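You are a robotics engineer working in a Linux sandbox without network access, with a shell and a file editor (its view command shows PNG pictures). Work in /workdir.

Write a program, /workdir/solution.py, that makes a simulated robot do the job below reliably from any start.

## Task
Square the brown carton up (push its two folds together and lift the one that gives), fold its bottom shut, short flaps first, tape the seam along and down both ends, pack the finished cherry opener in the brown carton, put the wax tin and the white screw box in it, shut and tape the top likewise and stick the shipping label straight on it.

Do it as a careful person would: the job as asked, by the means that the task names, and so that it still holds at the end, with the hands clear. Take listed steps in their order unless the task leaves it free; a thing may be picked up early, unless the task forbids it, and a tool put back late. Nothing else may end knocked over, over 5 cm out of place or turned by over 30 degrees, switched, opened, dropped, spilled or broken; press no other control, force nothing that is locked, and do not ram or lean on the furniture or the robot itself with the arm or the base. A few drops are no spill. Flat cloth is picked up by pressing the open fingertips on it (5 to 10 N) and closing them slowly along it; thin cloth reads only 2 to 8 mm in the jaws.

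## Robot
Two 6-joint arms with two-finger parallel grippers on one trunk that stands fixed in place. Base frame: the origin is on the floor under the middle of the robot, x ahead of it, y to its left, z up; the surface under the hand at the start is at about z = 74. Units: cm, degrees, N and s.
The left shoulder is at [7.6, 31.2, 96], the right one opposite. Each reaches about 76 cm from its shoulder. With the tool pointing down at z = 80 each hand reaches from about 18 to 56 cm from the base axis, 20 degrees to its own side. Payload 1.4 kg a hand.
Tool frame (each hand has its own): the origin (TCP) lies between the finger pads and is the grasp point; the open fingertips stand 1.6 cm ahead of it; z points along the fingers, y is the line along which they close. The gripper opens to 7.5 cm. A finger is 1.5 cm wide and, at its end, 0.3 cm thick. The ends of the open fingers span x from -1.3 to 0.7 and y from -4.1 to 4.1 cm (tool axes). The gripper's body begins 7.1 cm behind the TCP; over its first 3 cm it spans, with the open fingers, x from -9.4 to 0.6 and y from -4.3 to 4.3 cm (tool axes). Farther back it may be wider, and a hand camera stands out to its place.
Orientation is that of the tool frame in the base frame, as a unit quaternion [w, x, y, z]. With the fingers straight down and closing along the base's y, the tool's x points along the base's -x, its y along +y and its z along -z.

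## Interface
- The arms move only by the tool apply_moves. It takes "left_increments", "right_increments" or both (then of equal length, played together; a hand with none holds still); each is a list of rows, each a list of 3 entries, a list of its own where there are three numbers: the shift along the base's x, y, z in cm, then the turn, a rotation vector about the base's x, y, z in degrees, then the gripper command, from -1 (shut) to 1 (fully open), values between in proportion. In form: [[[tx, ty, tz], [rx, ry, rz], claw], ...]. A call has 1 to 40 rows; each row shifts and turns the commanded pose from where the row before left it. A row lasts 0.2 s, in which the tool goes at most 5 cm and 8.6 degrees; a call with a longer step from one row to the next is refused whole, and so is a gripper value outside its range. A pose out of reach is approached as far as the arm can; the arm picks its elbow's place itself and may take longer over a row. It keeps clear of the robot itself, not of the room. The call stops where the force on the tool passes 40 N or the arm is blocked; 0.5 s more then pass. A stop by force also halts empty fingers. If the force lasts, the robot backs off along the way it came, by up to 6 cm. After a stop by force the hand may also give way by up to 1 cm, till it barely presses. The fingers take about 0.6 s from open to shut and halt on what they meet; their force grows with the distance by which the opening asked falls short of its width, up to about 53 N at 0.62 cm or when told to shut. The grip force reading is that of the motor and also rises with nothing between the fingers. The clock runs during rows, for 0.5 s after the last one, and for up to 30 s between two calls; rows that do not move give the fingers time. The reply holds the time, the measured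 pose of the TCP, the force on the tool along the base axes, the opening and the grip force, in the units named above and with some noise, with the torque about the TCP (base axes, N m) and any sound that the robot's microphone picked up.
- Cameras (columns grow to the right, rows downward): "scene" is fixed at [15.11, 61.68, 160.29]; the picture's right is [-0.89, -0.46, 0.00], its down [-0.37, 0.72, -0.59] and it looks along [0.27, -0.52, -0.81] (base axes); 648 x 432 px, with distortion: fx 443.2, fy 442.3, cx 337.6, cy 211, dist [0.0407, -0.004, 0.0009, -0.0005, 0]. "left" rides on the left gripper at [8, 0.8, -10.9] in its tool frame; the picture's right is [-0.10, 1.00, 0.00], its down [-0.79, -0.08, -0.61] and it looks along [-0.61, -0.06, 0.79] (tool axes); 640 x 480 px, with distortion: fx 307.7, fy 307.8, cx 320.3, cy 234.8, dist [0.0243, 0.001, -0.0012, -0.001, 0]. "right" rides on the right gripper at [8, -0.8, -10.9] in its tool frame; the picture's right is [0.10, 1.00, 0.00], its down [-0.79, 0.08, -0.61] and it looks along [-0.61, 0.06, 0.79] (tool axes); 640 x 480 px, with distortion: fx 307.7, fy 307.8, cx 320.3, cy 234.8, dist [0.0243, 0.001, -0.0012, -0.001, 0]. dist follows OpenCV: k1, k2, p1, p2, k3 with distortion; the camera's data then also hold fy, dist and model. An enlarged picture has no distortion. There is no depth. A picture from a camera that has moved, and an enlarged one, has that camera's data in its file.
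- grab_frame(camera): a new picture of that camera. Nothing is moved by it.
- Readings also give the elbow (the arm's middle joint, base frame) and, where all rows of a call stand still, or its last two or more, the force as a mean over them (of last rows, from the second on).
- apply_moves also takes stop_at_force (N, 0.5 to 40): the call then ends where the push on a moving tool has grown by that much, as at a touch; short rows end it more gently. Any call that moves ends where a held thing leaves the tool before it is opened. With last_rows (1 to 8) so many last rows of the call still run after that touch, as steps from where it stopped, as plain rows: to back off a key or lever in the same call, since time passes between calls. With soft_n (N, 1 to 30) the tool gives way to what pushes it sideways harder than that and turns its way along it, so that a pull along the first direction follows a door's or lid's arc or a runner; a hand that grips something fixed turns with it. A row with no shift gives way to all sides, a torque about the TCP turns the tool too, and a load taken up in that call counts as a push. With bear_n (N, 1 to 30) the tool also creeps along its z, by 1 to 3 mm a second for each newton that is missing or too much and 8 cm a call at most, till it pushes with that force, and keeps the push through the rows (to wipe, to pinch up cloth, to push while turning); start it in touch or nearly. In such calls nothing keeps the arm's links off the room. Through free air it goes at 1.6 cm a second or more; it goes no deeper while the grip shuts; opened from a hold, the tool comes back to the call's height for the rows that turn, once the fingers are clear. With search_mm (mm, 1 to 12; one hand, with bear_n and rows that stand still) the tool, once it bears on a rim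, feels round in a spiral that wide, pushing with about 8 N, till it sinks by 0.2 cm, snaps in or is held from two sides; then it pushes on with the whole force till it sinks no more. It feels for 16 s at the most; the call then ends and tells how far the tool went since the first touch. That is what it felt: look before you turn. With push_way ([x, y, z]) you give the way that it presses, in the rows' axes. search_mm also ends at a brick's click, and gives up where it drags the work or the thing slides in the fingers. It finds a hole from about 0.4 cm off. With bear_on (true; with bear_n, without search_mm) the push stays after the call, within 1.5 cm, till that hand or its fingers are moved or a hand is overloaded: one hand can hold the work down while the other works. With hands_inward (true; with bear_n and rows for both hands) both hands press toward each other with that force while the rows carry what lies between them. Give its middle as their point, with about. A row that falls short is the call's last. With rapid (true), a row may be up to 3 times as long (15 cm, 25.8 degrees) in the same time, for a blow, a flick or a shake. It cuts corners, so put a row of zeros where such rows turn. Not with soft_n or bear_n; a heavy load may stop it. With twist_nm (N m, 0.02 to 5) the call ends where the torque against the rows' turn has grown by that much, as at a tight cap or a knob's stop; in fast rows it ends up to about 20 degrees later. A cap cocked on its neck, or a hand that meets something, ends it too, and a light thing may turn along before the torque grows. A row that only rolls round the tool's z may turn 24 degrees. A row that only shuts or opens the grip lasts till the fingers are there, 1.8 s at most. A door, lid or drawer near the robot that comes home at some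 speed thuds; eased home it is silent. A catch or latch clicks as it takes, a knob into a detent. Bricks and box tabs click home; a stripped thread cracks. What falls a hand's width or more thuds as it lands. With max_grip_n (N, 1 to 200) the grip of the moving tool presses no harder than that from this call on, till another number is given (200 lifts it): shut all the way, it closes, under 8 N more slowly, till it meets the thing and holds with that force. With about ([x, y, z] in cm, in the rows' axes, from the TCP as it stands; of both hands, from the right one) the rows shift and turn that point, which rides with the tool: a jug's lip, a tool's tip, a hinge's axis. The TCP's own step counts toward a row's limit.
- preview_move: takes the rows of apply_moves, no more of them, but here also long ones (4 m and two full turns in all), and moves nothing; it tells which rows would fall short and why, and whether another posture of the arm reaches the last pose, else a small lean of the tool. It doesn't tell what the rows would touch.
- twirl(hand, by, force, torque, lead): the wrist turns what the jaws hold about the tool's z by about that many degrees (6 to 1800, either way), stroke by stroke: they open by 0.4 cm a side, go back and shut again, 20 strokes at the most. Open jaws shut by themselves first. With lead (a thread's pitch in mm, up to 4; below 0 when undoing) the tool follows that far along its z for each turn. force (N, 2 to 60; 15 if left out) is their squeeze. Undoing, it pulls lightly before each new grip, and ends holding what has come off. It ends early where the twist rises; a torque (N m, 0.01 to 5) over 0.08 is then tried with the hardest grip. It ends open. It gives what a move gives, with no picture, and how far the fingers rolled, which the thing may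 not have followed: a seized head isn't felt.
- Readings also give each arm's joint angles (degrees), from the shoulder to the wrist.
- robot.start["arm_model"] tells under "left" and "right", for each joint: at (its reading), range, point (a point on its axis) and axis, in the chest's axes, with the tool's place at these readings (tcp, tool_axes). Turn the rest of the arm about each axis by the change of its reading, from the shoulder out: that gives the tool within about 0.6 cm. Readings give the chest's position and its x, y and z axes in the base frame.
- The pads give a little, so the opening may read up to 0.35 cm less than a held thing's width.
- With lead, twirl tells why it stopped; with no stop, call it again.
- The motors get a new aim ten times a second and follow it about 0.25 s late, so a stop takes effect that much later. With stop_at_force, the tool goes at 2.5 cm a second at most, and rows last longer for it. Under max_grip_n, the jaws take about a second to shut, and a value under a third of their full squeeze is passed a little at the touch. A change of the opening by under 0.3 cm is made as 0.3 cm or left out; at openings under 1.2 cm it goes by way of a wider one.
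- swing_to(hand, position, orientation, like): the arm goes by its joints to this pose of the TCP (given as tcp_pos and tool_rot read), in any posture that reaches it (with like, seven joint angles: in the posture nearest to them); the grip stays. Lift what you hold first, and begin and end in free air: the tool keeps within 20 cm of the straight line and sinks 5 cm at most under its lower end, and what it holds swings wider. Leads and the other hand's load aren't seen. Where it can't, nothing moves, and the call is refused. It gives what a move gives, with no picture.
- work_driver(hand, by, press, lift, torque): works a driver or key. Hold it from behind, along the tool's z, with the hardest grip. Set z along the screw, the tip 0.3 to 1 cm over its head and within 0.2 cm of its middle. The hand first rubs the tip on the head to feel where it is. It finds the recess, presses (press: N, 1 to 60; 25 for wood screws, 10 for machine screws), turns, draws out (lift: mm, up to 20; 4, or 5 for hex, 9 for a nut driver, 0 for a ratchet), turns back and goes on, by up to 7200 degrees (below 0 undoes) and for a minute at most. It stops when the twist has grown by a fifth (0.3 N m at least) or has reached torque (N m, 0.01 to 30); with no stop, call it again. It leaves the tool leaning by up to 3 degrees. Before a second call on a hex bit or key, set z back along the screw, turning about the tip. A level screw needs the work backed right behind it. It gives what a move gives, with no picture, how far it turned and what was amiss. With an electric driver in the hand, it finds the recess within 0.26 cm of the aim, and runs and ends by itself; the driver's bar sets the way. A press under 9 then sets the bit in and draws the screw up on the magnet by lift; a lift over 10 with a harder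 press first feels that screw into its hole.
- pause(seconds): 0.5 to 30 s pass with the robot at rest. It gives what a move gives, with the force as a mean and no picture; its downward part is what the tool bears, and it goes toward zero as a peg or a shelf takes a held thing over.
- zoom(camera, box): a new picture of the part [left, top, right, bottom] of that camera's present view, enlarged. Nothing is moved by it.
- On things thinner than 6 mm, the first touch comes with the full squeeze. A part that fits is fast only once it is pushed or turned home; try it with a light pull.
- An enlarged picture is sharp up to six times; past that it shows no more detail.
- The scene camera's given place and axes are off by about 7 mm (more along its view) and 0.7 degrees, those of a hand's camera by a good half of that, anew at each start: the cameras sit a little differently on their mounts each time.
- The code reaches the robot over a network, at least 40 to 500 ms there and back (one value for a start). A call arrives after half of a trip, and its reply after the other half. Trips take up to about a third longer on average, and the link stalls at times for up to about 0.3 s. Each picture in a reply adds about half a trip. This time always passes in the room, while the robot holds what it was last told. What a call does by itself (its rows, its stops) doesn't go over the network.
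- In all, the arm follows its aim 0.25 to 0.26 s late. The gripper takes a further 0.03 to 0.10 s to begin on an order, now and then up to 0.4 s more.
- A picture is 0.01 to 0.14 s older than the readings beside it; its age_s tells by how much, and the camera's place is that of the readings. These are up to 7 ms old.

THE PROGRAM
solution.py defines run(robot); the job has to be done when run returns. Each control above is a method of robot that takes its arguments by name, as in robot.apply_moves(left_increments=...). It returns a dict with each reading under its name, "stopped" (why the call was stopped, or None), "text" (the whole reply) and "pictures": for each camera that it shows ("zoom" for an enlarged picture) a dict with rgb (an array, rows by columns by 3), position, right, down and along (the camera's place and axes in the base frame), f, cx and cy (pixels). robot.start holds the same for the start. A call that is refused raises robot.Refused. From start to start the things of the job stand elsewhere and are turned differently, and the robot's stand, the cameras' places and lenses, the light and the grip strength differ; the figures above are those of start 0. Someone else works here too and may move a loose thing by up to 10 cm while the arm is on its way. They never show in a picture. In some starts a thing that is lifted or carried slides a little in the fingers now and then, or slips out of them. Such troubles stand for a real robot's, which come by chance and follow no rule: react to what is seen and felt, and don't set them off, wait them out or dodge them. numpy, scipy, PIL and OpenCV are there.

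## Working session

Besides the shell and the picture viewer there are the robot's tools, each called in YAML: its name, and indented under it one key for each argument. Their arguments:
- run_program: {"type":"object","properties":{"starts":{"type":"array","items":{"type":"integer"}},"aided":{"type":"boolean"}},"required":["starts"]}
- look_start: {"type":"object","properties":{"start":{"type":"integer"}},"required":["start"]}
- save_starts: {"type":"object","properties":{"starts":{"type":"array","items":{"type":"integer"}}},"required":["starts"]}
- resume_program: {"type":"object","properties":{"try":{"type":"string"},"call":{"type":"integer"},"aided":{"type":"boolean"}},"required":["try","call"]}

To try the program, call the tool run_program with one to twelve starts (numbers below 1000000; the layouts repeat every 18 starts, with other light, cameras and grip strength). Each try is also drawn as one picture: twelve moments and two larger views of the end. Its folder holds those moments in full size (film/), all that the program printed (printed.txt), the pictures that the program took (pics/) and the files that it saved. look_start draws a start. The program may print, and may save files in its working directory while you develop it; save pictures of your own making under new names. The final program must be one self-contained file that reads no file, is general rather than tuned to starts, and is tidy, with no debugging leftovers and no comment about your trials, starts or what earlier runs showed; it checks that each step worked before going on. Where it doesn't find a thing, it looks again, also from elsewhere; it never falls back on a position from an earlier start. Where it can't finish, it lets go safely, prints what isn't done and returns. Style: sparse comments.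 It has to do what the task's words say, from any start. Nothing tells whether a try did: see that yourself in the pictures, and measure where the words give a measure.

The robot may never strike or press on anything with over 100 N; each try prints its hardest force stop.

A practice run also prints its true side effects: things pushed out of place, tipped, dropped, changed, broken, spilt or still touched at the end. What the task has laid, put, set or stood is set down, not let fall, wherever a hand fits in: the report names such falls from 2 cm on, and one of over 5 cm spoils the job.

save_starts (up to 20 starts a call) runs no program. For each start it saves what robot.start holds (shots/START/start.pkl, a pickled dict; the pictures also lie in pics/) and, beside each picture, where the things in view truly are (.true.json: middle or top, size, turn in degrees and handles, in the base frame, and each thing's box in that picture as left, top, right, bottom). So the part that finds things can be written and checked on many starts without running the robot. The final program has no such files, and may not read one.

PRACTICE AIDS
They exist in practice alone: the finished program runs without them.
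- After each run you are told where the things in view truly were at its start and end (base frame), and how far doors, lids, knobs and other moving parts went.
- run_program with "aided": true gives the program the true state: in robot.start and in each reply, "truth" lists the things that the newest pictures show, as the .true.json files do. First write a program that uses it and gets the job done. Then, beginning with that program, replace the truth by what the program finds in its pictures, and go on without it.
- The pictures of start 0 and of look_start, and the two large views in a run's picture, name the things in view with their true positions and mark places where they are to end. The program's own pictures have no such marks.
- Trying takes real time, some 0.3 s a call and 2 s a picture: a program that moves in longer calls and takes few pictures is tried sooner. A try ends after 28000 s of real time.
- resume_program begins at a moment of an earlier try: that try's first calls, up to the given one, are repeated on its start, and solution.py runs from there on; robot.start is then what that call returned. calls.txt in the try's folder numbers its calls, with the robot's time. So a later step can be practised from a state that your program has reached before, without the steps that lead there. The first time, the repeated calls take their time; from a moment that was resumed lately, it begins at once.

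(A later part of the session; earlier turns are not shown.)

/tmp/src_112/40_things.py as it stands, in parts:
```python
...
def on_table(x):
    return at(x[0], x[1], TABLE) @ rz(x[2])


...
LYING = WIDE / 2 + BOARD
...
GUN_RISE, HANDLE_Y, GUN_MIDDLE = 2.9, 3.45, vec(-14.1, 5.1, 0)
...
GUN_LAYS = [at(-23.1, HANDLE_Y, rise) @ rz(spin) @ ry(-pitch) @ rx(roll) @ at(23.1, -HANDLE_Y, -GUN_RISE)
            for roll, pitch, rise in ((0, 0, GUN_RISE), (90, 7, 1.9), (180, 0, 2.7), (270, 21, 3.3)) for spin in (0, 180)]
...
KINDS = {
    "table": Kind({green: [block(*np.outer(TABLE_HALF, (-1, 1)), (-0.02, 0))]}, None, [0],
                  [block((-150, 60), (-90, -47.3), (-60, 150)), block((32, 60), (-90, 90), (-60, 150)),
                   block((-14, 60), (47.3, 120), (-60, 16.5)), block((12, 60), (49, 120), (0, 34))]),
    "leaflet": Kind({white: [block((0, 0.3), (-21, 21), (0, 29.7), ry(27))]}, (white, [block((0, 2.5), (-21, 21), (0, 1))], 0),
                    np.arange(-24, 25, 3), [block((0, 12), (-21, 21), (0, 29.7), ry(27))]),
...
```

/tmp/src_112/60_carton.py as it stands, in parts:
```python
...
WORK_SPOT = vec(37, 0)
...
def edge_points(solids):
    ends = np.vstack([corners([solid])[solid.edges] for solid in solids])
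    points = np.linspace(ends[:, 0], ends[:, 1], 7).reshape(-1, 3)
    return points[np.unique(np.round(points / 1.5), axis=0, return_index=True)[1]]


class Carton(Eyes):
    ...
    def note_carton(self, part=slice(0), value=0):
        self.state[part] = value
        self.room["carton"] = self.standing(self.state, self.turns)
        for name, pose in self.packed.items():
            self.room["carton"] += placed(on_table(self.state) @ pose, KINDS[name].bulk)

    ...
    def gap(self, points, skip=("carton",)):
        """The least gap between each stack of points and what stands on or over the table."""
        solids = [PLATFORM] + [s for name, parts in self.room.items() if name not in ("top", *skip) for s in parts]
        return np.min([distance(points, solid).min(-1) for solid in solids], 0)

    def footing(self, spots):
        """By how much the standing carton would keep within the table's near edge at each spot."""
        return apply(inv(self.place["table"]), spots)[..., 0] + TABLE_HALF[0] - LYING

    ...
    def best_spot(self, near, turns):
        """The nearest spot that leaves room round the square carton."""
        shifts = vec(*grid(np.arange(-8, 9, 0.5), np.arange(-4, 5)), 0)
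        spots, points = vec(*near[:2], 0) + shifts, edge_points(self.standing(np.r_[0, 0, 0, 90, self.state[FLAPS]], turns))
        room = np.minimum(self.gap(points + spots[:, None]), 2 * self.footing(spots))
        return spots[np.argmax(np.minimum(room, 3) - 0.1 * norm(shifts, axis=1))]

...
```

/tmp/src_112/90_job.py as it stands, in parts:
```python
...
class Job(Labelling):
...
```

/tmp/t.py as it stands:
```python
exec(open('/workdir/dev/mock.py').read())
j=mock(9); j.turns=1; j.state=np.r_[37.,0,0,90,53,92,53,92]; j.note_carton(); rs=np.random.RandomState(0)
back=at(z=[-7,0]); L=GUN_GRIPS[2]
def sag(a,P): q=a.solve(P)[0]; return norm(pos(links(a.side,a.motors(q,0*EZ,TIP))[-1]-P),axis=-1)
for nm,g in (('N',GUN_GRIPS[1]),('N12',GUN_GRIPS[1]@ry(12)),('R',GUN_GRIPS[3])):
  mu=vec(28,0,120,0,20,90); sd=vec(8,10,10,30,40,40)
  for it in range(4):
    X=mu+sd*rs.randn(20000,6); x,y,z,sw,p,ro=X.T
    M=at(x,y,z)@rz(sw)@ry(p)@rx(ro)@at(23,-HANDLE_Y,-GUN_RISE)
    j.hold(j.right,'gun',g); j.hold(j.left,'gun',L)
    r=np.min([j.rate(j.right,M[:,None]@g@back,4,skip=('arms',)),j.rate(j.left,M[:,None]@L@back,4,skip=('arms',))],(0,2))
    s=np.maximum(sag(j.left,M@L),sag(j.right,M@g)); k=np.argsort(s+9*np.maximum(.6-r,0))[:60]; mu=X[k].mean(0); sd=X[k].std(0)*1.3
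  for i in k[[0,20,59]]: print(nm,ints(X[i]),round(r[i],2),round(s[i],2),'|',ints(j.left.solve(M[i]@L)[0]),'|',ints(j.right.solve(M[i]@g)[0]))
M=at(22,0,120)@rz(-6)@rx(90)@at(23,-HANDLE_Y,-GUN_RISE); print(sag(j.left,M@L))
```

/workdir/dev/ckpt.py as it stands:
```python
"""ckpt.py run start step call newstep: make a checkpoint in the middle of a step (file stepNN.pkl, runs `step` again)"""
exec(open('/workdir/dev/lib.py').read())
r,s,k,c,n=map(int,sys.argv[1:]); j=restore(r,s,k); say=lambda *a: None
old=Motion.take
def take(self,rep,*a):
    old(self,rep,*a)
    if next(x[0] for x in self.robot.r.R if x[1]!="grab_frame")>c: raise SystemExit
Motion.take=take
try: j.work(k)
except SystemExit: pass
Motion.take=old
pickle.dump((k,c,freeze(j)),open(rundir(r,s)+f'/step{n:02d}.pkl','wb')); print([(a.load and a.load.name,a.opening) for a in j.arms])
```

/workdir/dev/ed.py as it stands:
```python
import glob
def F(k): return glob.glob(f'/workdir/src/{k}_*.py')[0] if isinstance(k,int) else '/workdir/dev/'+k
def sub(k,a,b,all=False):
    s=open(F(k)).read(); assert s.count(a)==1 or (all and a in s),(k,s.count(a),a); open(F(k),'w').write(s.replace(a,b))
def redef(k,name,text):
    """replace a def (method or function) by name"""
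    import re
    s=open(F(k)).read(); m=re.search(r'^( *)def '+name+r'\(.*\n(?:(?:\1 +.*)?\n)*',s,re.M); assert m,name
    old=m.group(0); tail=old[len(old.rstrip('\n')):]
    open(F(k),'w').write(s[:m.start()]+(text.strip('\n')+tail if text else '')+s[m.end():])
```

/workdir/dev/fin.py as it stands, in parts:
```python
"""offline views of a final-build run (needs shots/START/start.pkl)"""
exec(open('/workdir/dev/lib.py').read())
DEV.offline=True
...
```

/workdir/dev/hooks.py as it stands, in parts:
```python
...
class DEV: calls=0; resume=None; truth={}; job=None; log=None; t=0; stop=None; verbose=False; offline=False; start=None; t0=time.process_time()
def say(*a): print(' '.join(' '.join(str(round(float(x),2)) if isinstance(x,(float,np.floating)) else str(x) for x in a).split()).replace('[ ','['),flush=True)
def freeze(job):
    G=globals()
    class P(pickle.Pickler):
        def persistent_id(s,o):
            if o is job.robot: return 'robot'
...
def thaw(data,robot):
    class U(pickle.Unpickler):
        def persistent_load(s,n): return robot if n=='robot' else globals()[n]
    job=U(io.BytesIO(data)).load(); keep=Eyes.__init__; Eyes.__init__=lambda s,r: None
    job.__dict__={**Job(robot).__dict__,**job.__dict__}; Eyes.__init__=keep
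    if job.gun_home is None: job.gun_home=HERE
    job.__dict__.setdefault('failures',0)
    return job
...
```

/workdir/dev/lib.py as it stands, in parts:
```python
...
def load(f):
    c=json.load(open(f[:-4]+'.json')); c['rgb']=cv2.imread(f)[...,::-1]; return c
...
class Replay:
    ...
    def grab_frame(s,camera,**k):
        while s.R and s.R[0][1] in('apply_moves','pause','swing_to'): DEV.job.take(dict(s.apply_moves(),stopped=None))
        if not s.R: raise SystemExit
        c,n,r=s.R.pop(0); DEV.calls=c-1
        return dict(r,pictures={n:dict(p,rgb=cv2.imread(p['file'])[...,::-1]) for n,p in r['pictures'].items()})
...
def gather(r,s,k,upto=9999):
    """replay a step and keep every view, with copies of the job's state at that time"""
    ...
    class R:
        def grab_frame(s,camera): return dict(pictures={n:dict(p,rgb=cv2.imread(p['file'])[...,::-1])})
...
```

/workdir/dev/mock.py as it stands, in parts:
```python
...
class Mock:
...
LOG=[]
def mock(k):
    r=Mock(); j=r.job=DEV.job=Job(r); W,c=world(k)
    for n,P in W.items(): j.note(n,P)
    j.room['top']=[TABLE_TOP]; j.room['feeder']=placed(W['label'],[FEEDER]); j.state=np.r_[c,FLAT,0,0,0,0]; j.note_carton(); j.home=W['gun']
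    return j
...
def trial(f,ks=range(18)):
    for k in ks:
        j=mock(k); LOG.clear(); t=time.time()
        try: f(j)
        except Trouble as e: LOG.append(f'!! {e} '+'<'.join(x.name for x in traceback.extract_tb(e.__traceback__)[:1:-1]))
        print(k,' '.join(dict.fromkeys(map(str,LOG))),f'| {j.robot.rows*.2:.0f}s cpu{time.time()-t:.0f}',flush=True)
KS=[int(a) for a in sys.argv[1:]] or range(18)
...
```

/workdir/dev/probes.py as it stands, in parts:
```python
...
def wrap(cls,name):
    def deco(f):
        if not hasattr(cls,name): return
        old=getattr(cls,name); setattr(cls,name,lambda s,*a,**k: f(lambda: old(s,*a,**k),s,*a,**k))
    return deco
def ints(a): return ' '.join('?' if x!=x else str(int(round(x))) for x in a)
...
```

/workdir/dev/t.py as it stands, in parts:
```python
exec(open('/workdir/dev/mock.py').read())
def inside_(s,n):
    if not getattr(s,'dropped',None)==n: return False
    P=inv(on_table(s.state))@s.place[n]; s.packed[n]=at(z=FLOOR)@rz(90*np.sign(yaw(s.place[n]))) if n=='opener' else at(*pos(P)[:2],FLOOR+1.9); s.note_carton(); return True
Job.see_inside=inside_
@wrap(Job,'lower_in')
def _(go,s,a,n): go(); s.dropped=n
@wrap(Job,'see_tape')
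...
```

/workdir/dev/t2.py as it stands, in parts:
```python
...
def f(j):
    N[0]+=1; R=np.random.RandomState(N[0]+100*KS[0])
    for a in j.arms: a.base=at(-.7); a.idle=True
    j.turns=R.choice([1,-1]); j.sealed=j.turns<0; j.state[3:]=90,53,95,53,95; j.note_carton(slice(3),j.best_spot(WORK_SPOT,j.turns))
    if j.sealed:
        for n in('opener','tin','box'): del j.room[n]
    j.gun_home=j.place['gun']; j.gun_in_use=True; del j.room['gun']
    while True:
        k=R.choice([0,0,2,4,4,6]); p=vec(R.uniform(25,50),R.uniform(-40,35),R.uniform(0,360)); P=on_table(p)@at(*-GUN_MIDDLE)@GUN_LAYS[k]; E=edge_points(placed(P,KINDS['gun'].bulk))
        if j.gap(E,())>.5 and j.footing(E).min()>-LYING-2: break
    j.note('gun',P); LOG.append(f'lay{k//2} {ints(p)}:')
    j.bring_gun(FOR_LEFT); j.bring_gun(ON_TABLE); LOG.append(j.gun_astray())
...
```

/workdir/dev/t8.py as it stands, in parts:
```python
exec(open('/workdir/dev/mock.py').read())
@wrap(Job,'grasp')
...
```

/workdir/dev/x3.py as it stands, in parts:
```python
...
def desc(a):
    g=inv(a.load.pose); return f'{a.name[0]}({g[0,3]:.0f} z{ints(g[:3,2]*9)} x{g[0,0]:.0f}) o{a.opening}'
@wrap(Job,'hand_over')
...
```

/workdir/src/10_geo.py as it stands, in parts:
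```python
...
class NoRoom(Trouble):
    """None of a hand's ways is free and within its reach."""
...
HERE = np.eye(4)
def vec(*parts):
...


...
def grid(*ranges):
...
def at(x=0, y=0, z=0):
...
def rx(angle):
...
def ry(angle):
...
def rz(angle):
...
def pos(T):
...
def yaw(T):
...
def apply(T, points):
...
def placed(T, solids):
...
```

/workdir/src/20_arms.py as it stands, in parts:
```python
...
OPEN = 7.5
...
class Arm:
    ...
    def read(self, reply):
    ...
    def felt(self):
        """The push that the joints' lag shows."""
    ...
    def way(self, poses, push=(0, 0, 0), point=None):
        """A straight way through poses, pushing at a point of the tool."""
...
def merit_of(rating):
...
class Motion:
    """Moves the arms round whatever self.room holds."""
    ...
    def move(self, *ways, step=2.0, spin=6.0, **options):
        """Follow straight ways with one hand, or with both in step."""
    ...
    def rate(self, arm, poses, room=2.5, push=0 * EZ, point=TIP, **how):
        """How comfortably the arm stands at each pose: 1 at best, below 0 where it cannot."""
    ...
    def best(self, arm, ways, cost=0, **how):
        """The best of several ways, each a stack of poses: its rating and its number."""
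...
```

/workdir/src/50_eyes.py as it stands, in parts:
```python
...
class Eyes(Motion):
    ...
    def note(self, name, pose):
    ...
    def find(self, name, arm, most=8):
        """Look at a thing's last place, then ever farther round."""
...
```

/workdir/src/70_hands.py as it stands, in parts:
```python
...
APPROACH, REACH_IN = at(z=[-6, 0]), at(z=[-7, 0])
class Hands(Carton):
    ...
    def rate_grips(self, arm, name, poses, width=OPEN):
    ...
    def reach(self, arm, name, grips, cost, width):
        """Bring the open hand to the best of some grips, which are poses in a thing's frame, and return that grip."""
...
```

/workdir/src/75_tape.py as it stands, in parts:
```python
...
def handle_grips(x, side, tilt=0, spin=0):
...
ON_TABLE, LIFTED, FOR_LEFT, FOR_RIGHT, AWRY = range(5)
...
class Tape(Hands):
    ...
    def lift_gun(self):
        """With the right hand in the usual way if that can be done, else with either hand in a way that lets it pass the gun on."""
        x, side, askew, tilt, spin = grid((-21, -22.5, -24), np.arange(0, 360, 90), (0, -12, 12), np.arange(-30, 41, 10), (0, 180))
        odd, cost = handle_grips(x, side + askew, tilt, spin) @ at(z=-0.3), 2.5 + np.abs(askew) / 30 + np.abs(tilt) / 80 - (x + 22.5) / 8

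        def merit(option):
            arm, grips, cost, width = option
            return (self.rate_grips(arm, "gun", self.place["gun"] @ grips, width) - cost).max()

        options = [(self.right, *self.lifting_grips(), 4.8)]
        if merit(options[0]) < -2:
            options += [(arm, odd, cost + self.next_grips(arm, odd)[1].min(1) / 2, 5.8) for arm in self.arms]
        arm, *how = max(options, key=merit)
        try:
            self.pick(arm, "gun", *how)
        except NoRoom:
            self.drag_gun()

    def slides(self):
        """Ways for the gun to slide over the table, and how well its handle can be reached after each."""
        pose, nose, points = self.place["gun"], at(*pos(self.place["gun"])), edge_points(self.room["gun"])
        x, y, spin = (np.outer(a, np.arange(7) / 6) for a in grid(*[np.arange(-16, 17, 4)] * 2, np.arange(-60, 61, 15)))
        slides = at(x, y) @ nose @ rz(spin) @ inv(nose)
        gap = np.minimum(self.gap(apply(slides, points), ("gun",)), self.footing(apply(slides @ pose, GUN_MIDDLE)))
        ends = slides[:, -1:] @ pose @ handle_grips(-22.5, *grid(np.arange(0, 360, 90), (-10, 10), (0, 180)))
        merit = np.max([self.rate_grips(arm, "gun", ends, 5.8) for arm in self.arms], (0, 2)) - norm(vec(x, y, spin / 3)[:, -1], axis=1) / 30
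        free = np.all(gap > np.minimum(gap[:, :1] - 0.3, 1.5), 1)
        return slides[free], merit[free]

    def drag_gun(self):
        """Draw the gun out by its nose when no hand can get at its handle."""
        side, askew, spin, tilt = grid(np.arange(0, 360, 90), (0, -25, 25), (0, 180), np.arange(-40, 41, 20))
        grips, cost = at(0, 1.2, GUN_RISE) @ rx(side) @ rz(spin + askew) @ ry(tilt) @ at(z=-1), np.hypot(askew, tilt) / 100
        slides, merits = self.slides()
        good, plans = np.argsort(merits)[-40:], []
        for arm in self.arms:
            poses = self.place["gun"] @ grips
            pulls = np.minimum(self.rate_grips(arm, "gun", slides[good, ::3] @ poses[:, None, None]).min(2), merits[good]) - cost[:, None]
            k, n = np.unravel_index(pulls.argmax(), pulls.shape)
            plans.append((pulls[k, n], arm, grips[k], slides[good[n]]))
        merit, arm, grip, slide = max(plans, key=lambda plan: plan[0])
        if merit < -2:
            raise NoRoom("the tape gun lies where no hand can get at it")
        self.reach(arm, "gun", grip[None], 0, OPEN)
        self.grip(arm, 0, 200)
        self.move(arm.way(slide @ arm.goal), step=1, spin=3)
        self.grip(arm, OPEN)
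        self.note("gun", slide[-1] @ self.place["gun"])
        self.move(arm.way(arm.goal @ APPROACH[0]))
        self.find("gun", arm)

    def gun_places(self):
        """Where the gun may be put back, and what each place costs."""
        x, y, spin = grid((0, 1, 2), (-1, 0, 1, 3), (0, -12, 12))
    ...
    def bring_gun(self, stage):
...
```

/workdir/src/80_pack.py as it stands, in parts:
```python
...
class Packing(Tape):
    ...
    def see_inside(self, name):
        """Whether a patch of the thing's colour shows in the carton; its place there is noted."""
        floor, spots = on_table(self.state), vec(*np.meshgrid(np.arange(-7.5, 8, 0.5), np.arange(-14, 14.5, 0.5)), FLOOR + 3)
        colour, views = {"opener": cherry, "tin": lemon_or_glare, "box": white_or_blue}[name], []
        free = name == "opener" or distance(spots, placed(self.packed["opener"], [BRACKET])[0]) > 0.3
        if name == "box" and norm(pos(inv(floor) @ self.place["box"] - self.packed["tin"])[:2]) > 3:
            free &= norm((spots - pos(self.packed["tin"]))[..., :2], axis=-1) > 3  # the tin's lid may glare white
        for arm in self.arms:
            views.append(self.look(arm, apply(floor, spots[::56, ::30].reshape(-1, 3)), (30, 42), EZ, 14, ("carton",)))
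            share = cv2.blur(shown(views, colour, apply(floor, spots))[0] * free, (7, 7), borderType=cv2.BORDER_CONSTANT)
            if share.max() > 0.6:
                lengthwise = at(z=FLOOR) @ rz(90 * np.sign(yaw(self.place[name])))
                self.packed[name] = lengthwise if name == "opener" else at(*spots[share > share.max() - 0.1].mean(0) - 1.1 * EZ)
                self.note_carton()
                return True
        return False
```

```bash
cd /workdir && cat dev/probes.py | head -70; cat > dev/t9.py <<'EOF'
exec(open('/workdir/dev/mock.py').read())
def desc(a):
    g=inv(a.load.pose); return f'{a.name[0]}({g[0,3]:.0f} z{ints(g[:3,2]*9)} x{g[0,0]:.0f})'
@wrap(Job,'pick')
def _(go,s,a,*r): go(); LOG.append('pick '+desc(a))
@wrap(Job,'drag_gun')
def _(go,s):
    t=time.time(); P=s.place['gun']; go(); Q=s.place['gun']; LOG.append(f'DRAG {ints(pos(Q-P)[:2])} {yaw(Q@inv(P)):.0f} cpu{time.time()-t:.0f}')
def choose(s,arm,ways,cost=0,old=Motion.choose,**how):
    k=old(s,arm,ways,cost,**how)
    if s.best(arm,ways,cost,**how)[0]<-.25: raise NoRoom('no room')
    return k
Motion.choose=choose
WARN=0.2
if sys.argv[1:]==['99']:
    r=Mock(); j=r.job=DEV.job=thaw(pickle.load(open('/tmp/j262.pkl','rb')),r)
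    print(j.place['gun'],j.failures,[a.idle for a in j.arms]); j.failures=1
    try: j.bring_gun(FOR_RIGHT)
    except Trouble as e: traceback.print_exc()
    print(LOG); raise SystemExit
N=[0]
def f(j):
    N[0]+=1; R=np.random.RandomState(N[0]+100*KS[0])
    for a in j.arms: a.base=at(-.7); a.idle=True
    j.turns=R.choice([1,-1]); j.sealed=j.turns<0; j.state[3:]=90,53,95,53,95; j.note_carton(slice(3),j.best_spot(WORK_SPOT,j.turns))
    if j.sealed:
        for n in('opener','tin','box'): del j.room[n]
    j.gun_home=j.place['gun']; j.gun_in_use=True; del j.room['gun']; j.failures=1
    while True:
        k=R.choice([0,0,2,4,4,6]); p=vec(R.uniform(22,50),R.uniform(-50,45),R.uniform(0,360)); P=on_table(p)@at(*-GUN_MIDDLE)@GUN_LAYS[k]; E=edge_points(placed(P,KINDS['gun'].bulk))
        if j.gap(E,())>.2 and j.footing(apply(P,GUN_MIDDLE))>-LYING+2 and abs(p[1])>20: break
    j.note('gun',P); LOG.append(f'lay{k//2} {ints(p)}:')
    for _ in range(3):
        if j.gun_stage==ON_TABLE: j.lift_gun()
trial(f,list(KS)*3)
EOF
dev/py dev/t9.py 99; dev/both dev/t9.py | cut -c1-230 | grep -E "DRAG|!!" ; cat /tmp/o1 /tmp/o2 | wc -l
```

```text
def tr(n):
    t=DEV.truth.get(n); return t if t and t.get('call',0)>=DEV.calls-4 else None
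def true_carton(job):
    c=tr('brown carton')
    if not c: return None
    now=lambda n:(tr('brown carton '+n) or {}).get('now',np.nan)
    f=tr('brown carton front top flap'); g=tr('brown carton front bottom flap')
    ax=-vec(*f['axis']) if f else vec(*g['axis']) if g else None
    y=np.degrees(np.arctan2(-ax[0],ax[1])) if ax is not None else c['yaw']+90
    sh=np.nanmean([now('left wall'),now('right wall'),180-now('back wall')]) if any(tr('brown carton '+w+' wall') for w in('left','right','back')) else 90
    P=getattr(job,'G',HERE)@at(*c['centre'])@rz(y)@at(job.turns*8.38,-8.2*sincos(sh)[1])
    return np.r_[pos(P)[:2],yaw(P),sh,[now(f'{w} {"top" if job.sealed else "bottom"} flap') for w in('front','left','back','right')]],c['tilt'],c['centre'][2]
def wrap(cls,name):
    def deco(f):
        if not hasattr(cls,name): return
        old=getattr(cls,name); setattr(cls,name,lambda s,*a,**k: f(lambda: old(s,*a,**k),s,*a,**k))
    return deco
def ints(a): return ' '.join('?' if x!=x else str(int(round(x))) for x in a)
@wrap(Job,'look_round')
def _(go,s):
    go(); c=DEV.truth.get('brown carton')
    if c: s.G=on_table(s.state)@inv(on_table((*c['centre'][:2],c['yaw']+90))@at(y=-8.2))
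    say('found',s.state[:3],*[f'{n[:3]} {thing_error(s,n)}' for n in s.place if n!='table'])
TRUE={'leaflet':('leaflet',rz(90)@at(-9.65)),'gun':('blue tape gun',at(14.1,-5.1)),'opener':('finished cherry opener',rz(180)),'tin':('wax tin',HERE),'label':('shipping label',rz(90)),'box':('white screw box',HERE)}
def thing_error(s,n):
    t=DEV.truth.get(TRUE[n][0])
    if not t or not hasattr(s,'G'): return ints((*pos(s.place[n])[:2],yaw(s.place[n])))
    e=inv(s.G@on_table((*t['centre'][:2],t['yaw']))@TRUE[n][1])@s.place[n]
    return f'{e[0,3]:.1f},{e[1,3]:.1f},{0 if n=="tin" else (yaw(e)+90)%180-90:.0f}'
DEV.fits=[]
@wrap(Job,'fit_carton')
def _(go,s,*a,**k): r=go(); DEV.fits.append(r); return r
@wrap(Job,'see_carton')
def _(go,s,*a,**k):
    DEV.fits.clear(); was=s.state.copy()
    try: return go()
    finally:
        t=true_carton(s)
        if DEV.fits: say(f' #{DEV.calls} see k{s.turns}',s.state[:3],ints(s.state[3:]),'d',(s.state-was)[:3],f'm{max(f[1] for f in DEV.fits):.2f}/{len(DEV.fits)}',*(('| e',(s.state-t[0])[:3],ints(t[0][3:]),'tilt',t[1]) if t else ()))
@wrap(Job,'confirm_carton')
def _(go,s):
    DEV.fits.clear()
    try: go()
    finally:
        for x,m in DEV.fits[-1:]:
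            if m<.6 or norm((x-s.state)[:2])>.7: say(f' #{DEV.calls} confirm',(x-s.state)[:4],m)
def tracing(names,n=8,extra=None):
    old=Motion.send
    def send(s,commands,*lead,**o):
        if not any(f.name in names for f in traceback.extract_stack()) or sys._getframe(1).f_code.co_name=='travel': return old(s,commands,*lead,**o)
        for i in range(0,len(next(iter(commands.values()))),n):
            old(s,{a:P[i:i+n] for a,P in commands.items()},*lead,**o); s.robot.grab_frame(camera='scene'); t=true_carton(s)
            say(f'  #{DEV.calls}',*[x for a in commands for x in (a.name[0],apply(a.pose,a.point),ints(a.felt()))],'|',*((t[0][:3],ints(t[0][3:]),t[1]) if t else ()),extra(s) if extra else '')
    Motion.send=send
@wrap(Job,'back_off')
def _(go,s,e):
    say(f' #{DEV.calls} !!',e,'<'.join(x.name for x in traceback.extract_tb(e.__traceback__)[:0:-1] if x.name not in('_','<lambda>','take','send'))); go()
def true_gun(s,arm):
    """true roller centre and the error of the believed one, in the mouth frame"""
    g=tr('blue tape gun')
    if not g or not arm.load or arm.load.name!='gun': return ''
    G=arm.pose@arm.load.pose; c=apply(s.G,vec(*g['centre'])); d=unit(c-apply(s.G,vec(*g['handles'][0])))
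    R=turn(np.degrees(np.cross(along(G,unit(vec(9.34,1.7,0))),d)))@G
    t=apply(inv(s.mouth),c+along(R,vec(14.1,-5.1,0))); return f'roller {t} e {apply(inv(s.mouth)@G,GUN_RISE*EZ)-t}'
@wrap(Job,'see_load')
def _(go,s,arm,v):
    was=arm.load.pose; go(); d=arm.load.pose@inv(was); say(f' #{DEV.calls} load {arm.name[0]}',pos(d),rotvec(d),f'm{DEV.match:.2f}',true_gun(s,arm))
def fit(*a,old=fit,**k):
    r=old(*a,**k); DEV.match=r[1]; return r
DEV.rolls=False
[[ -0.7   0.7  -0.1  32.2]
 [  0.7   0.7   0.1 -39.2]
 [  0.1   0.   -1.   81.6]
 [  0.    0.    0.    1. ]] 4 [True, True]
['choose:r-0.7(table@0)', 'drag_gun>r-0.4(gun@1)', 'DRAG -4 8 0 cpu2', 'pick r(-21 z-2 0 9 x1)']
3 lay1 26 -29 251: choose:r-0.6(carton@0) choose:r-2.6(gun@1) !! no room choose<reach<drag_gun<<lambda><_<<lambda><lift_gun | 0s cpu3
4 lay0 24 20 159: choose:r-0.3(gun@1) !! the tape gun lies where no hand can get at it drag_gun<<lambda><_<<lambda><lift_gun | 0s cpu4
8 lay0 30 -21 298: choose:r-0.3(carton@1) drag_gun>r-0.3(gun@0) DRAG 12 0 30 cpu2 pick r(-22 z0 0 -9 x-1) | 30s cpu5
3 lay2 28 27 4: choose:l-0.7(self@1) drag_gun>l-0.3(gun@0) DRAG 8 0 -0 cpu2 pick l(-21 z0 0 9 x-1) | 30s cpu6
6 lay3 29 -28 340: choose:r-0.6(self@1) DRAG 8 -4 -15 cpu2 pick r(-21 z0 9 0 x-1) | 30s cpu7
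8 lay2 24 -30 328: choose:l-0.7(self@1) drag_gun>r-0.4(gun@1) DRAG 8 0 -15 cpu2 pick r(-22 z0 0 9 x-1) | 29s cpu6
17 lay0 28 -26 11: choose:r-0.3(self@1) drag_gun>r-0.3(gun@0) DRAG 8 0 -0 cpu2 pick r(-22 z0 0 -9 x-1) | 29s cpu4
12 lay3 26 -38 24: choose:r-0.4(table@0) DRAG 12 4 -0 cpu2 pick r(-21 z-2 9 0 x-1) | 31s cpu6
17 lay3 32 -23 358: choose:r-0.3(gun@1) DRAG 8 -4 -15 cpu2 pick r(-21 z0 9 0 x-1) | 30s cpu6
54
```

```bash
cd /workdir && cat > /tmp/e1.py <<'EOF'
exec(open('/workdir/dev/ed.py').read())
redef(75,'slides','''
    def slides(self):
        """Free ways for the gun to slide over the table, and how well its handle can be reached after each."""
        pose, nose, share = self.place["gun"], at(*pos(self.place["gun"])), np.linspace(0, 1, 7)
        x, y, spin = (np.outer(by, share) for by in grid(*[np.arange(-16, 17, 4)] * 2, np.arange(-60, 61, 15)))
        slides = at(x, y) @ nose @ rz(spin) @ inv(nose)
        gaps = np.array([self.gap(apply(slides, edge_points(self.room["gun"])), ("gun",)), self.footing(apply(slides @ pose, GUN_MIDDLE))])
        free = np.all(gaps > np.minimum(gaps[..., :1] + share - 0.3, 1.5), (0, 2))
        ends = slides[free, -1:] @ pose @ handle_grips(-22.5, *grid(np.arange(0, 360, 90), (-10, 10), (0, 180)))
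        merits = np.max([self.rate_grips(arm, "gun", ends, 5.8) for arm in self.arms], (0, 2))
        return slides[free], merits - norm(vec(x, y, spin / 3)[free, -1], axis=1) / 60
''')
redef(75,'drag_gun','''
    def drag_gun(self):
        """Draw the gun out by its nose when no hand can get at its handle."""
        side, askew, spin, tilt = grid(np.arange(0, 360, 90), (0, -25, 25), (0, 180), np.arange(-40, 41, 20))
        grips, cost = at(0, 1.2, GUN_RISE) @ rx(side) @ rz(spin + askew) @ ry(tilt) @ at(z=-1), np.hypot(askew, tilt) / 100
        (slides, merits), poses, plans = self.slides(), self.place["gun"] @ grips[:, None], []
        good = np.argsort(merits)[-60:]
        for arm in self.arms:
            onto = merit_of(self.rate(arm, poses @ APPROACH, 1.5, skip=("arms",), width=OPEN, touch=("top", "gun")).min(1))
            pulls = np.minimum(self.rate_grips(arm, "gun", slides[good, ::3] @ poses[:, None]).min(2), merits[good])
            total = np.minimum(onto, pulls.max(1)) + pulls.max(1) / 4 - cost
            k = total.argmax()
            plans.append((total[k], arm, grips[k], slides[good[pulls[k].argmax()]]))
        merit, arm, grip, slide = max(plans, key=lambda plan: plan[0])
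        if merit < -2:
            raise NoRoom("the tape gun lies where no hand can get at it")
        self.reach(arm, "gun", grip[None], 0, OPEN)
        self.grip(arm, 0, 200)
        self.move(arm.way(slide @ arm.goal), step=1, spin=3)
        self.grip(arm, OPEN)
        self.note("gun", slide[-1] @ self.place["gun"])
        self.move(arm.way(arm.goal @ APPROACH[0]))
        self.find("gun", arm)
''')
EOF
python3 /tmp/e1.py; dev/py dev/t9.py 99; dev/both dev/t9.py | cut -c1-230 | grep -E "DRAG|!!" ; grep -n "#6[4-9][0-9]" runs/112_start262/printed.txt | cut -c1-200 | head -30; sed -n 645,670p runs/112_start262/calls.txt | cut -c1-120; ls runs/112_start262
```

```text
[[ -0.7   0.7  -0.1  32.2]
 [  0.7   0.7   0.1 -39.2]
 [  0.1   0.   -1.   81.6]
 [  0.    0.    0.    1. ]] 4 [True, True]
['choose:r-0.7(table@0)', 'drag_gun>r-0.4(gun@1)', 'DRAG -4 8 0 cpu2', 'pick r(-21 z-2 0 9 x1)']
3 lay1 26 -29 251: choose:r-0.6(carton@0) !! the tape gun lies where no hand can get at it drag_gun<<lambda><_<<lambda><lift_gun | 0s cpu4
4 lay0 24 20 159: choose:r-0.3(gun@1) !! the tape gun lies where no hand can get at it drag_gun<<lambda><_<<lambda><lift_gun | 0s cpu4
8 lay0 30 -21 298: choose:r-0.3(carton@1) drag_gun>r-0.3(gun@0) DRAG 12 0 30 cpu2 pick r(-22 z0 0 -9 x-1) | 30s cpu4
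3 lay2 28 27 4: choose:l-0.7(self@1) drag_gun>l-0.3(gun@0) DRAG 8 -8 -30 cpu2 pick l(-21 z0 0 9 x-1) | 29s cpu6
6 lay3 29 -28 340: choose:r-0.6(self@1) DRAG 8 -4 -15 cpu2 pick r(-21 z0 9 0 x-1) | 30s cpu6
8 lay2 24 -30 328: choose:l-0.7(self@1) drag_gun>r-0.4(gun@1) DRAG 8 0 -15 cpu1 pick r(-22 z0 0 9 x-1) | 29s cpu6
17 lay0 28 -26 11: choose:r-0.3(self@1) drag_gun>r-0.3(gun@0) DRAG 8 0 -0 cpu2 pick r(-22 z0 0 -9 x-1) | 29s cpu5
12 lay3 26 -38 24: choose:r-0.4(table@0) DRAG 12 4 -0 cpu2 pick r(-21 z-2 9 0 x-1) | 31s cpu6
17 lay3 32 -23 358: choose:r-0.3(gun@1) DRAG 8 -4 -15 cpu2 pick r(-21 z0 9 0 x-1) | 30s cpu5
104:#641 see k-1 [40.9 2. 5.3] 90 92 90 90 90 d [0.3 0. 1.6] m0.78/1
105:#645 load r [-0. -0.2 -0.6] [-1. -3.4 0.6] m0.70
106:#649 stopped in row 5 (right hand): the held thing left the tool; the comma thud send<move<lay_strip<<lambda>
107:#649 strip right
108:#649 !! stopped in row 5 (right hand): the held thing left the tool; the commanded pose is now the measured one move<lay_strip<tape_seam
109:#657 locate gun False
110:#659 locate gun False
111:#661 locate gun False
112:#663 locate gun 32 -39 -42
113:#671 see k-1 [40.7 2.2 4.1] 89 92 90 89 90 d [-0.2 0.1 -1.2] m0.91/1
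114:#671 tape TTTTTTTTT TTT____TT
115:#673 locate gun False
116:#675 locate gun 32 -39 -45
117:#675 !! the right hand has no room to work choose<pick<lift_gun<bring_gun<tape_seam
118:#686 see k-1 [40.9 2.3 4.4] 89 92 90 94 90 d [0.2 0.1 0.3] m0.95/1
119:#686 tape TTTTTTTTT _______TT
120:#686 !! the right hand has no room to work choose<pick<lift_gun<bring_gun<tape_seam
121:#697 see k-1 [40.9 2.3 4.4] 89 93 90 92 90 d [-0.1 0. 0. ] m0.93/1
122:#697 tape TTTTTTTTT _______TT
123:#697 !! the right hand has no room to work choose<pick<lift_gun<bring_gun<tape_seam
645 1354.7 s grab_frame
646 1356.6 s apply_moves
647 1357.4 s apply_moves
648 1361.0 s apply_moves
649 1363.0 s apply_moves
650 1364.3 s apply_moves
651 1365.9 s apply_moves
652 1366.7 s swing_to
653 1367.4 s swing_to
654 1372.1 s apply_moves
655 1372.4 s grab_frame
656 1373.9 s apply_moves
657 1374.2 s grab_frame
658 1377.7 s apply_moves
659 1378.0 s grab_frame
660 1381.8 s apply_moves
661 1382.1 s grab_frame
662 1386.2 s apply_moves
663 1386.5 s grab_frame
664 1389.5 s apply_moves
665 1389.8 s grab_frame
666 1392.7 s apply_moves
667 1393.0 s grab_frame
668 1395.9 s apply_moves
669 1396.3 s grab_frame
670 1398.5 s apply_moves
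calls.txt
film
film.png
pics
printed.txt
rec.pkl
solution.py
step00.pkl
step01.pkl
step02.pkl
step03.pkl
step04.pkl
step05.pkl
step06.pkl
step07.pkl
step08.pkl
step09.pkl
step10.pkl
step11.pkl
step12.pkl
```

```bash
cd /workdir && SRC=/tmp/src_112 dev/py dev/ckpt.py 112 262 12 664 20; sed -n 70,140p dev/probes.py; cat > dev/xd.py <<'EOF'
@wrap(Job,'drag_gun')
def _(go,s):
    P=s.place['gun']; say(f' #{DEV.calls} drag from',pos(P),yaw(P),P[2,:3],DEV.truth.get('blue tape gun',{}).get('centre'))
    try: go()
    finally: P=s.place['gun']; say(f' #{DEV.calls} drag to',pos(P),yaw(P),P[2,:3],DEV.truth.get('blue tape gun',{}).get('centre'))
@wrap(Job,'grip')
def _(go,s,arm,*a):
    d=any(f.name=='drag_gun' for f in traceback.extract_stack())
    if d: say(f' #{DEV.calls} before grip',arm.opening,arm.felt(),pos(arm.pose),pos(arm.goal)); s.robot.grab_frame(camera=arm.name)
    go()
    if d: say(f' #{DEV.calls} grip',arm.opening,arm.felt()); s.robot.grab_frame(camera=arm.name)
EOF
python3 dev/build.py xd.py from=112:262:20
```

```text
[(None, 7.49), (None, 1.99)]
DEV.rolls=False
@wrap(Job,'rips')
def _(go,s,*w):
    r=go(); a=w[0][0]; DEV.ripped+='R' if r else '.'
    if DEV.rolls: s.robot.grab_frame(camera='scene'); say(f'  #{DEV.calls}',r,'goal',apply(inv(s.mouth)@a.goal,a.point),true_gun(s,a),ints(a.felt()))
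    return r
@wrap(Job,'lay_strip')
def _(go,s,a):
    DEV.ripped=''
    try: go()
    finally: say(f' #{DEV.calls} strip',a.name,DEV.ripped)
@wrap(Job,'see_tape')
def _(go,s): go(); say(f' #{DEV.calls} tape',*[''.join('_' if b else 'T' for b in v) for v in s.bare.values()])
@wrap(Job,'locate')
def _(go,s,n,v,*a):
    r=go()
    if len(v)<5: say(f' #{DEV.calls} locate',n,r and thing_error(s,n))
    return r
def once(n=0):
    left=[n]
    @wrap(Job,'back_off')
    def _(go,s,e):
        go(); left[0]-=1
        if left[0]<0: raise SystemExit

def inside(s,n):
    s.robot.grab_frame(camera='scene'); t=DEV.truth.get(TRUE[n][0])
    return (f"{apply(inv(on_table(s.state))@s.G,vec(*t['centre']))} yaw {t['yaw']-s.state[2]:.0f} tilt {t['tilt']} age {DEV.calls-t['call']}" if t and hasattr(s,'G') else '')
@wrap(Job,'pick')
def _(go,s,a,n,*r):
    go(); g=inv(a.load.pose); say(f' #{DEV.calls} picked {n} {a.name[0]} t{np.degrees(np.arccos(-g[2,2])):.0f} y{yaw(g):.0f} w{a.opening}',ints(a.felt()),pos(a.pose-a.goal)); return g
@wrap(Job,'pack')
def _(go,s,n): go(); say(f' #{DEV.calls} packed',pos(s.packed[n]),round(yaw(s.packed[n])),inside(s,n) if DEV.truth else '')

@wrap(Job,'see_label')
def _(go,s):
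    r=go(); t=tr('shipping label'); c=DEV.truth.get('brown carton'); say(f' #{DEV.calls} label',r,f'm{DEV.match:.2f}',*((apply(inv(s.mouth)@s.G,vec(*t['centre'])),t['yaw']-c['yaw']-90,t['tilt']) if t else ())); return r

@wrap(Job,'sight_label')
def _(go,s,arm,place):
    r=go(); P=at(PINCHED,0,LABEL_RISE); e=inv(place@P)@r@P; say(f' #{DEV.calls} sight',pos(e),yaw(e),f'm{DEV.match:.2f}'); return r
resume 112_start262 call 664
2383 lines
```

resume_program:
  try: "112_start262"
  call: 664

```text
start 262: the program ran to its end; ended at 1783 s after 227 calls; force stops 0; side effects: none; picture: runs/113_start262/film.png
truly, at the start (base frame, cm): brown carton middle [35.7, -8.3, 74.2], turned -96.0 degrees; finished cherry opener middle [31.1, 21.9, 76.0], turned -179.0 degrees; brown carton inside top [30.3, -7.8, 82.6], turned -96.0 degrees; wax tin middle [50.5, 25.0, 75.1], turned 150.0 degrees; white screw box middle [62.9, 28.1, 75.0], turned 23.0 degrees; shipping label middle [65.0, -45.5, 81.5], turned -81.0 degrees; wax rag middle [48.5, 54.3, 90.1], its own corners [[37.7, 64.8, 90.1], [37.8, 44.1, 90.1], [58.7, 44.1, 90.1], [58.6, 64.9, 90.1]], 100% lying open; brown carton front bottom flap middle [25.5, -7.3, 74.2], turned to 0.0 degrees (shut 90.0, open 0.0); brown carton left wall middle [36.3, -1.6, 74.9], turned to 2.0 degrees (shut 90.0, open 0.0); brown carton left bottom flap middle [26.5, -0.6, 74.9], turned to 0.0 degrees (shut 90.0, open 0.0); brown carton back wall middle [34.1, -24.7, 75.1], turned to 178.0 degrees (shut 90.0, open 0.0); brown carton back bottom flap middle [23.9, -23.7, 75.1], turned to 0.0 degrees (shut 90.0, open 0.0); brown carton front top flap middle [45.9, -9.3, 74.2], turned to 0.0 degrees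 (shut 90.0, open 0.0); brown carton left top flap middle [46.2, -2.6, 74.9], turned to 0.0 degrees (shut 90.0, open 0.0); brown carton back top flap middle [44.3, -25.7, 75.1], turned to 0.0 degrees (shut 90.0, open 0.0); painting pyramid middle [64.0, 68.3, 92.5], turned 75.0 degrees
truly, at the end (base frame, cm): brown carton middle [50.4, 1.5, 80.2], turned -87.0 degrees; shipping label middle [46.4, 1.3, 86.5], turned 2.0 degrees; wax rag middle [48.5, 54.3, 90.1], its own corners [[37.7, 64.8, 90.1], [37.8, 44.1, 90.1], [58.7, 44.1, 90.1], [58.6, 64.9, 90.1]], 100% lying open; brown carton left top flap middle [41.6, 12.0, 85.5], turned to 95.5 degrees (shut 90.0, open 0.0); brown carton right top flap middle [42.5, -10.0, 85.6], turned to 94.5 degrees (shut 90.0, open 0.0); brown carton left wall middle [41.3, 16.2, 80.2], turned to 89.4 degrees (shut 90.0, open 0.0); blue tape gun middle [35.6, -45.0, 76.9], turned 9.0 degrees; glue bottle middle [71.8, 47.0, 98.7], turned -90.0 degrees; brown carton back top flap middle [37.8, 0.8, 86.3], turned to 90.0 degrees (shut 90.0, open 0.0)
truly, parts that move: brown carton front bottom flap turns from 90 (shut) to 0 (open) degrees: 0 at the start, 0 to 90.7 on the way, 90 at the end; brown carton left wall turns from 90 (shut) to 0 (open) degrees: 2 at the start, 2 to 135 on the way, 89.4 at the end; brown carton left bottom flap turns from 90 (shut) to 0 (open) degrees: 0 at the start, 0 to 161.4 on the way, 89.7 at the end; brown carton back wall turns from 90 (shut) to 0 (open) degrees: 178 at the start, 45 to 178 on the way, 90.6 at the end; brown carton back bottom flap turns from 90 (shut) to 0 (open) degrees: 0 at the start, 0 to 90.7 on the way, 90 at the end; brown carton front top flap turns from 90 (shut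) to 0 (open) degrees: 0 at the start, -3.2 to 90.6 on the way, 90.5 at the end; brown carton left top flap turns from 90 (shut) to 0 (open) degrees: 0 at the start, -0.3 to 158.8 on the way, 95.5 at the end; brown carton back top flap turns from 90 (shut) to 0 (open) degrees: 0 at the start, -0.2 to 90.3 on the way, 90 at the end
```

```bash
cd /workdir; cut -c1-220 runs/113_start262/printed.txt | head -70; ls runs/113_start262/pics | head -30 | tr '\n' ' '
```

```text
== 12 tape the top #664 t1390 cpu1
#672 see k-1 [40.7 2. 3.8] 90 93 90 89 90 d [-0.2 -0.1 -1.5] m0.88/1
#672 tape TTTTTTTTT TT_____TT
#674 locate gun False
#676 locate gun 32 -39 -45
#676 drag from [32.2 -39.2 81.4] -44.84 [0.1 0. -1. ] None
#678 locate gun False
#680 locate gun 32 -39 -45
#682 locate gun False
#684 before grip 7.5 [-0.1 0.3 -1.4] [33.1 -38.2 79.8] [33.1 -38.1 79.5]
#686 grip 3.12 [0.2 -0.4 -2.2]
#688 stopped in row 8 (right hand): the held thing left the tool; the comma send<move<drag_gun<<lambda>
#688 drag to [32.4 -39.2 81.4] -45.0 [0.1 0. -1. ] None
#688 !! stopped in row 8 (right hand): the held thing left the tool; the commanded pose is now the measured one move<drag_gun<lift_gun<bring_gun<tape_seam
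#700 see k-1 [40.8 2.1 4.1] 89 92 90 90 90 d [0.1 0.1 0.2] m0.90/1
#700 tape TTTTTTTTT TTT____TT
#700 drag from [32.4 -39.2 81.4] -45.0 [0.1 0. -1. ] None
#702 locate gun False
#704 locate gun 33 -36 -56
#706 locate gun False
#709 before grip 7.5 [0.2 0.7 -2.4] [34.3 -35.3 79.7] [34.2 -35.2 79.5]
#711 grip 3.1 [0.3 -0.7 -3.1]
#713 stopped in row 7 (right hand): the held thing left the tool; the comma send<move<drag_gun<<lambda>
#713 drag to [33.3 -36.1 81.4] -55.82 [0.1 0. -1. ] None
#713 !! stopped in row 7 (right hand): the held thing left the tool; the commanded pose is now the measured one move<drag_gun<lift_gun<bring_gun<tape_seam
#725 see k-1 [40.7 2.2 4.2] 90 92 90 91 90 d [-0.1 0.1 0.1] m0.90/1
#725 tape TTTTTTTTT T______TT
#725 drag from [33.3 -36.1 81.4] -55.82 [0.1 0. -1. ] None
#727 locate gun False
#729 locate gun 35 -33 -65
#731 locate gun False
#735 before grip 7.47 [-0.1 0. -0.8] [35.6 -32.6 78.8] [35.5 -32.5 78.7]
#737 grip 3.33 [-0. -1.7 -2. ]
#739 before grip 3.12 [-0.2 0.4 -6.9] [31.1 -28.2 79.4] [30.5 -28.1 78.7]
#741 grip 7.49 [-0.3 -0.1 -3.1]
#745 locate gun 31 -29 -67
#745 drag to [30.8 -28.5 79.6] -66.67 [0. 0. -1.] None
#747 locate gun False
#749 locate gun 31 -28 -68
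#751 locate gun False
#757 picked gun r t160 y-0 w2.19 0 0 2 [-0.2 0.1 -0.6]
#760 load r [0.1 0.2 0.1] [0.3 4.4 0.5] m0.52
#770 load l [-0.6 -0.6 -0.2] [-0. 4.9 0.8] m0.79
#782 see k-1 [40.9 2.4 4.4] 89 90 90 90 90 d [0.2 0.2 0.2] m0.74/9
#786 load r [0.3 -0.2 -0.6] [-0.7 -2.5 0.6] m0.72
#805 snap send<move<lay_strip<<lambda>
#805 strip right RRRRRRRRR
#808 load r [-0. 0.6 -0. ] [0.3 -0.6 -1. ] m0.99
#817 load l [0.3 -0.1 -0.6] [0.1 -3.9 -1.2] m0.88
#832 locate gun 50 -47 11
#840 see k-1 [40.9 2.4 4.4] 90 96 90 95 90 d [0. -0.1 0. ] m0.79/1
#840 tape TTTTTTTTT TTTTTTTTT
== 13 stick the label on #840 t1696 cpu24
#844 see k-1 [40.9 2.2 4.3] 90 96 90 95 90 d [0. -0.1 -0.1] m0.85/1
#846 locate label 65 -44 10
#849 sight [-0.4 0.2 -0.1] 0.26 m1.00
#852 sight [0.1 0.3 -0.1] 0.25 m1.00
#863 load r [0. -0.1 1.3] [-0.2 -0.6 -0.3] m0.78
#887 label True m1.02
== 14 put the tape gun back #887 t1776 cpu25
== end #887 t1776 cpu25
                                                                                                                                                                                                                            
728_left.json 728_left.png 730_right.json 730_right.png 732_left.json 732_left.png 734_right.json 734_right.png 737_right.json 737_right.png 739_right.json 739_right.png 741_right.json 741_right.png 743_right.json 743_right.png 745_right.json 745_right.png 748_right.json 748_right.png 750_right.json 750_right.png 757_left.json 757_left.png 759_right.json 759_right.png 761_left.json 761_left.png 763_right.json 763_right.png 
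```

```bash
cd /workdir && cat > /tmp/e1.py <<'EOF'
exec(open('/workdir/dev/ed.py').read())
sub(75,'@ ry(tilt) @ at(z=-1), np.hypot','@ ry(tilt) @ at(z=0.4), np.hypot')
EOF
python3 /tmp/e1.py; cat > /tmp/t10.py <<'EOF'
exec(open('/workdir/dev/lib.py').read())
for s in map(int,sys.argv[1:]):
    R=[]
    old=Job.see_inside
    def si(j,n):
        r=old(j,n); R.append((r,DEV.calls,np.round(pos(j.packed.get('box',HERE)),1),np.round(pos(j.packed['tin']),1),np.round(pos(inv(on_table(j.state))@j.place['box']),1))); return r
    Job.see_inside=si
    if s==259: Job.fell_inside=lambda j,n: j.see_inside(n)
    b=cv2.blur
    def blur(a,k,**o):
        r=b(a,k,**o)
        if k==(7,7) and 'borderType' in o: R.append(round(float(r.max()),2))
        return r
    cv2.blur=blur; DEV.stop=10
    try: gather(112,s,9)
    except Exception as e: R.append(repr(e))
    Job.see_inside=old; cv2.blur=b; print(s,R[:5],flush=True)
EOF
ls -d runs/112_* | sed 's/.*start//' | tr '\n' ' '; S=($(ls -d runs/112_* | sed 's/.*start//' | grep -v -e 259 -e 257)); (dev/py /tmp/t10.py ${S[@]:0:5} > /tmp/a1 2>&1 & dev/py /tmp/t10.py ${S[@]:5} 259 > /tmp/a2 2>&1; wait); cat /tmp/a1 /tmp/a2 | cut -c1-250; dev/py dev/t9.py 99 | tail -1
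```

```text
252 253 254 255 257 258 259 260 262 265 267 268 252 [1.0, (True, 488, array([ 1. , -2. ,  2.6]), array([ 0.4, -1.8,  2.6]), array([ 0.3, -1.8,  0. ]))]
253 [0.97, (True, 492, array([ 0.7, -3.1,  2.6]), array([ 0.5, -2.2,  2.6]), array([ 0.5, -2.4,  0. ]))]
254 [1.0, (True, 484, array([ 0. , -2.5,  2.6]), array([ 0.4, -2. ,  2.6]), array([ 0.6, -2. ,  0. ]))]
255 [1.0, (True, 438, array([ 0.8, -2.5,  2.6]), array([ 0.2, -2.4,  2.6]), array([ 0.4, -2.6,  0. ]))]
258 [0.99, (True, 449, array([ 0.3, -7.4,  2.6]), array([ 0.5, -2.2,  2.6]), array([-0.1, -8. ,  0. ]))]
260 [0.91, (True, 466, array([ 0.9, -3.1,  2.6]), array([ 0.2, -2.6,  2.6]), array([ 0.2, -2.7,  0. ]))]
262 [0.83, (True, 463, array([ 0.9, -7. ,  2.6]), array([ 0.2, -1.9,  2.6]), array([ 0.1, -8.2,  0. ]))]
265 [0.54, 1.0, (True, 449, array([ 0.5, -8.5,  2.6]), array([-0.1, -2.3,  2.6]), array([ 0.1, -8.2,  0. ]))]
267 [1.0, (True, 458, array([ 0.6, -2.6,  2.6]), array([ 0.5, -2. ,  2.6]), array([ 0.4, -2. ,  0. ]))]
268 [1.0, (True, 456, array([ 0.3, -3.5,  2.6]), array([ 0.3, -2.9,  2.6]), array([ 0.3, -3. ,  0. ]))]
Stopped: 'left'. Not done: put the screw box in; fold the top's short flaps; fold the top's long flaps; tape the top; stick the label on; put the tape gun back.
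259 [0.17, 0.14, (False, 468, array([0., 0., 0.]), array([ 0.5, -9.5,  2.6]), array([19.5, -8.2,  0. ])), 0.0, 0.0]
['choose:r-0.7(table@0)', 'drag_gun>r-1.3(gun@0)', 'DRAG -4 8 0 cpu1', 'pick r(-21 z-2 0 9 x1)']
```

```bash
cd /workdir && dev/both dev/t.py | cut -c1-160 | grep -E '!!|Error|Traceback'; cat /tmp/o1 /tmp/o2 | wc -l; rm -rf /tmp/src_114; cp -r src /tmp/src_114; python3 dev/build.py final; cp solution.py /tmp/final_114.py; grep -nE "open\(|pickle|DEV|print\(" solution.py
```

```text
18
2184 lines
2135:                print(f"Stopped: {trouble}. Not done: " + "; ".join(name for name, _ in steps[k:]) + ".")
```

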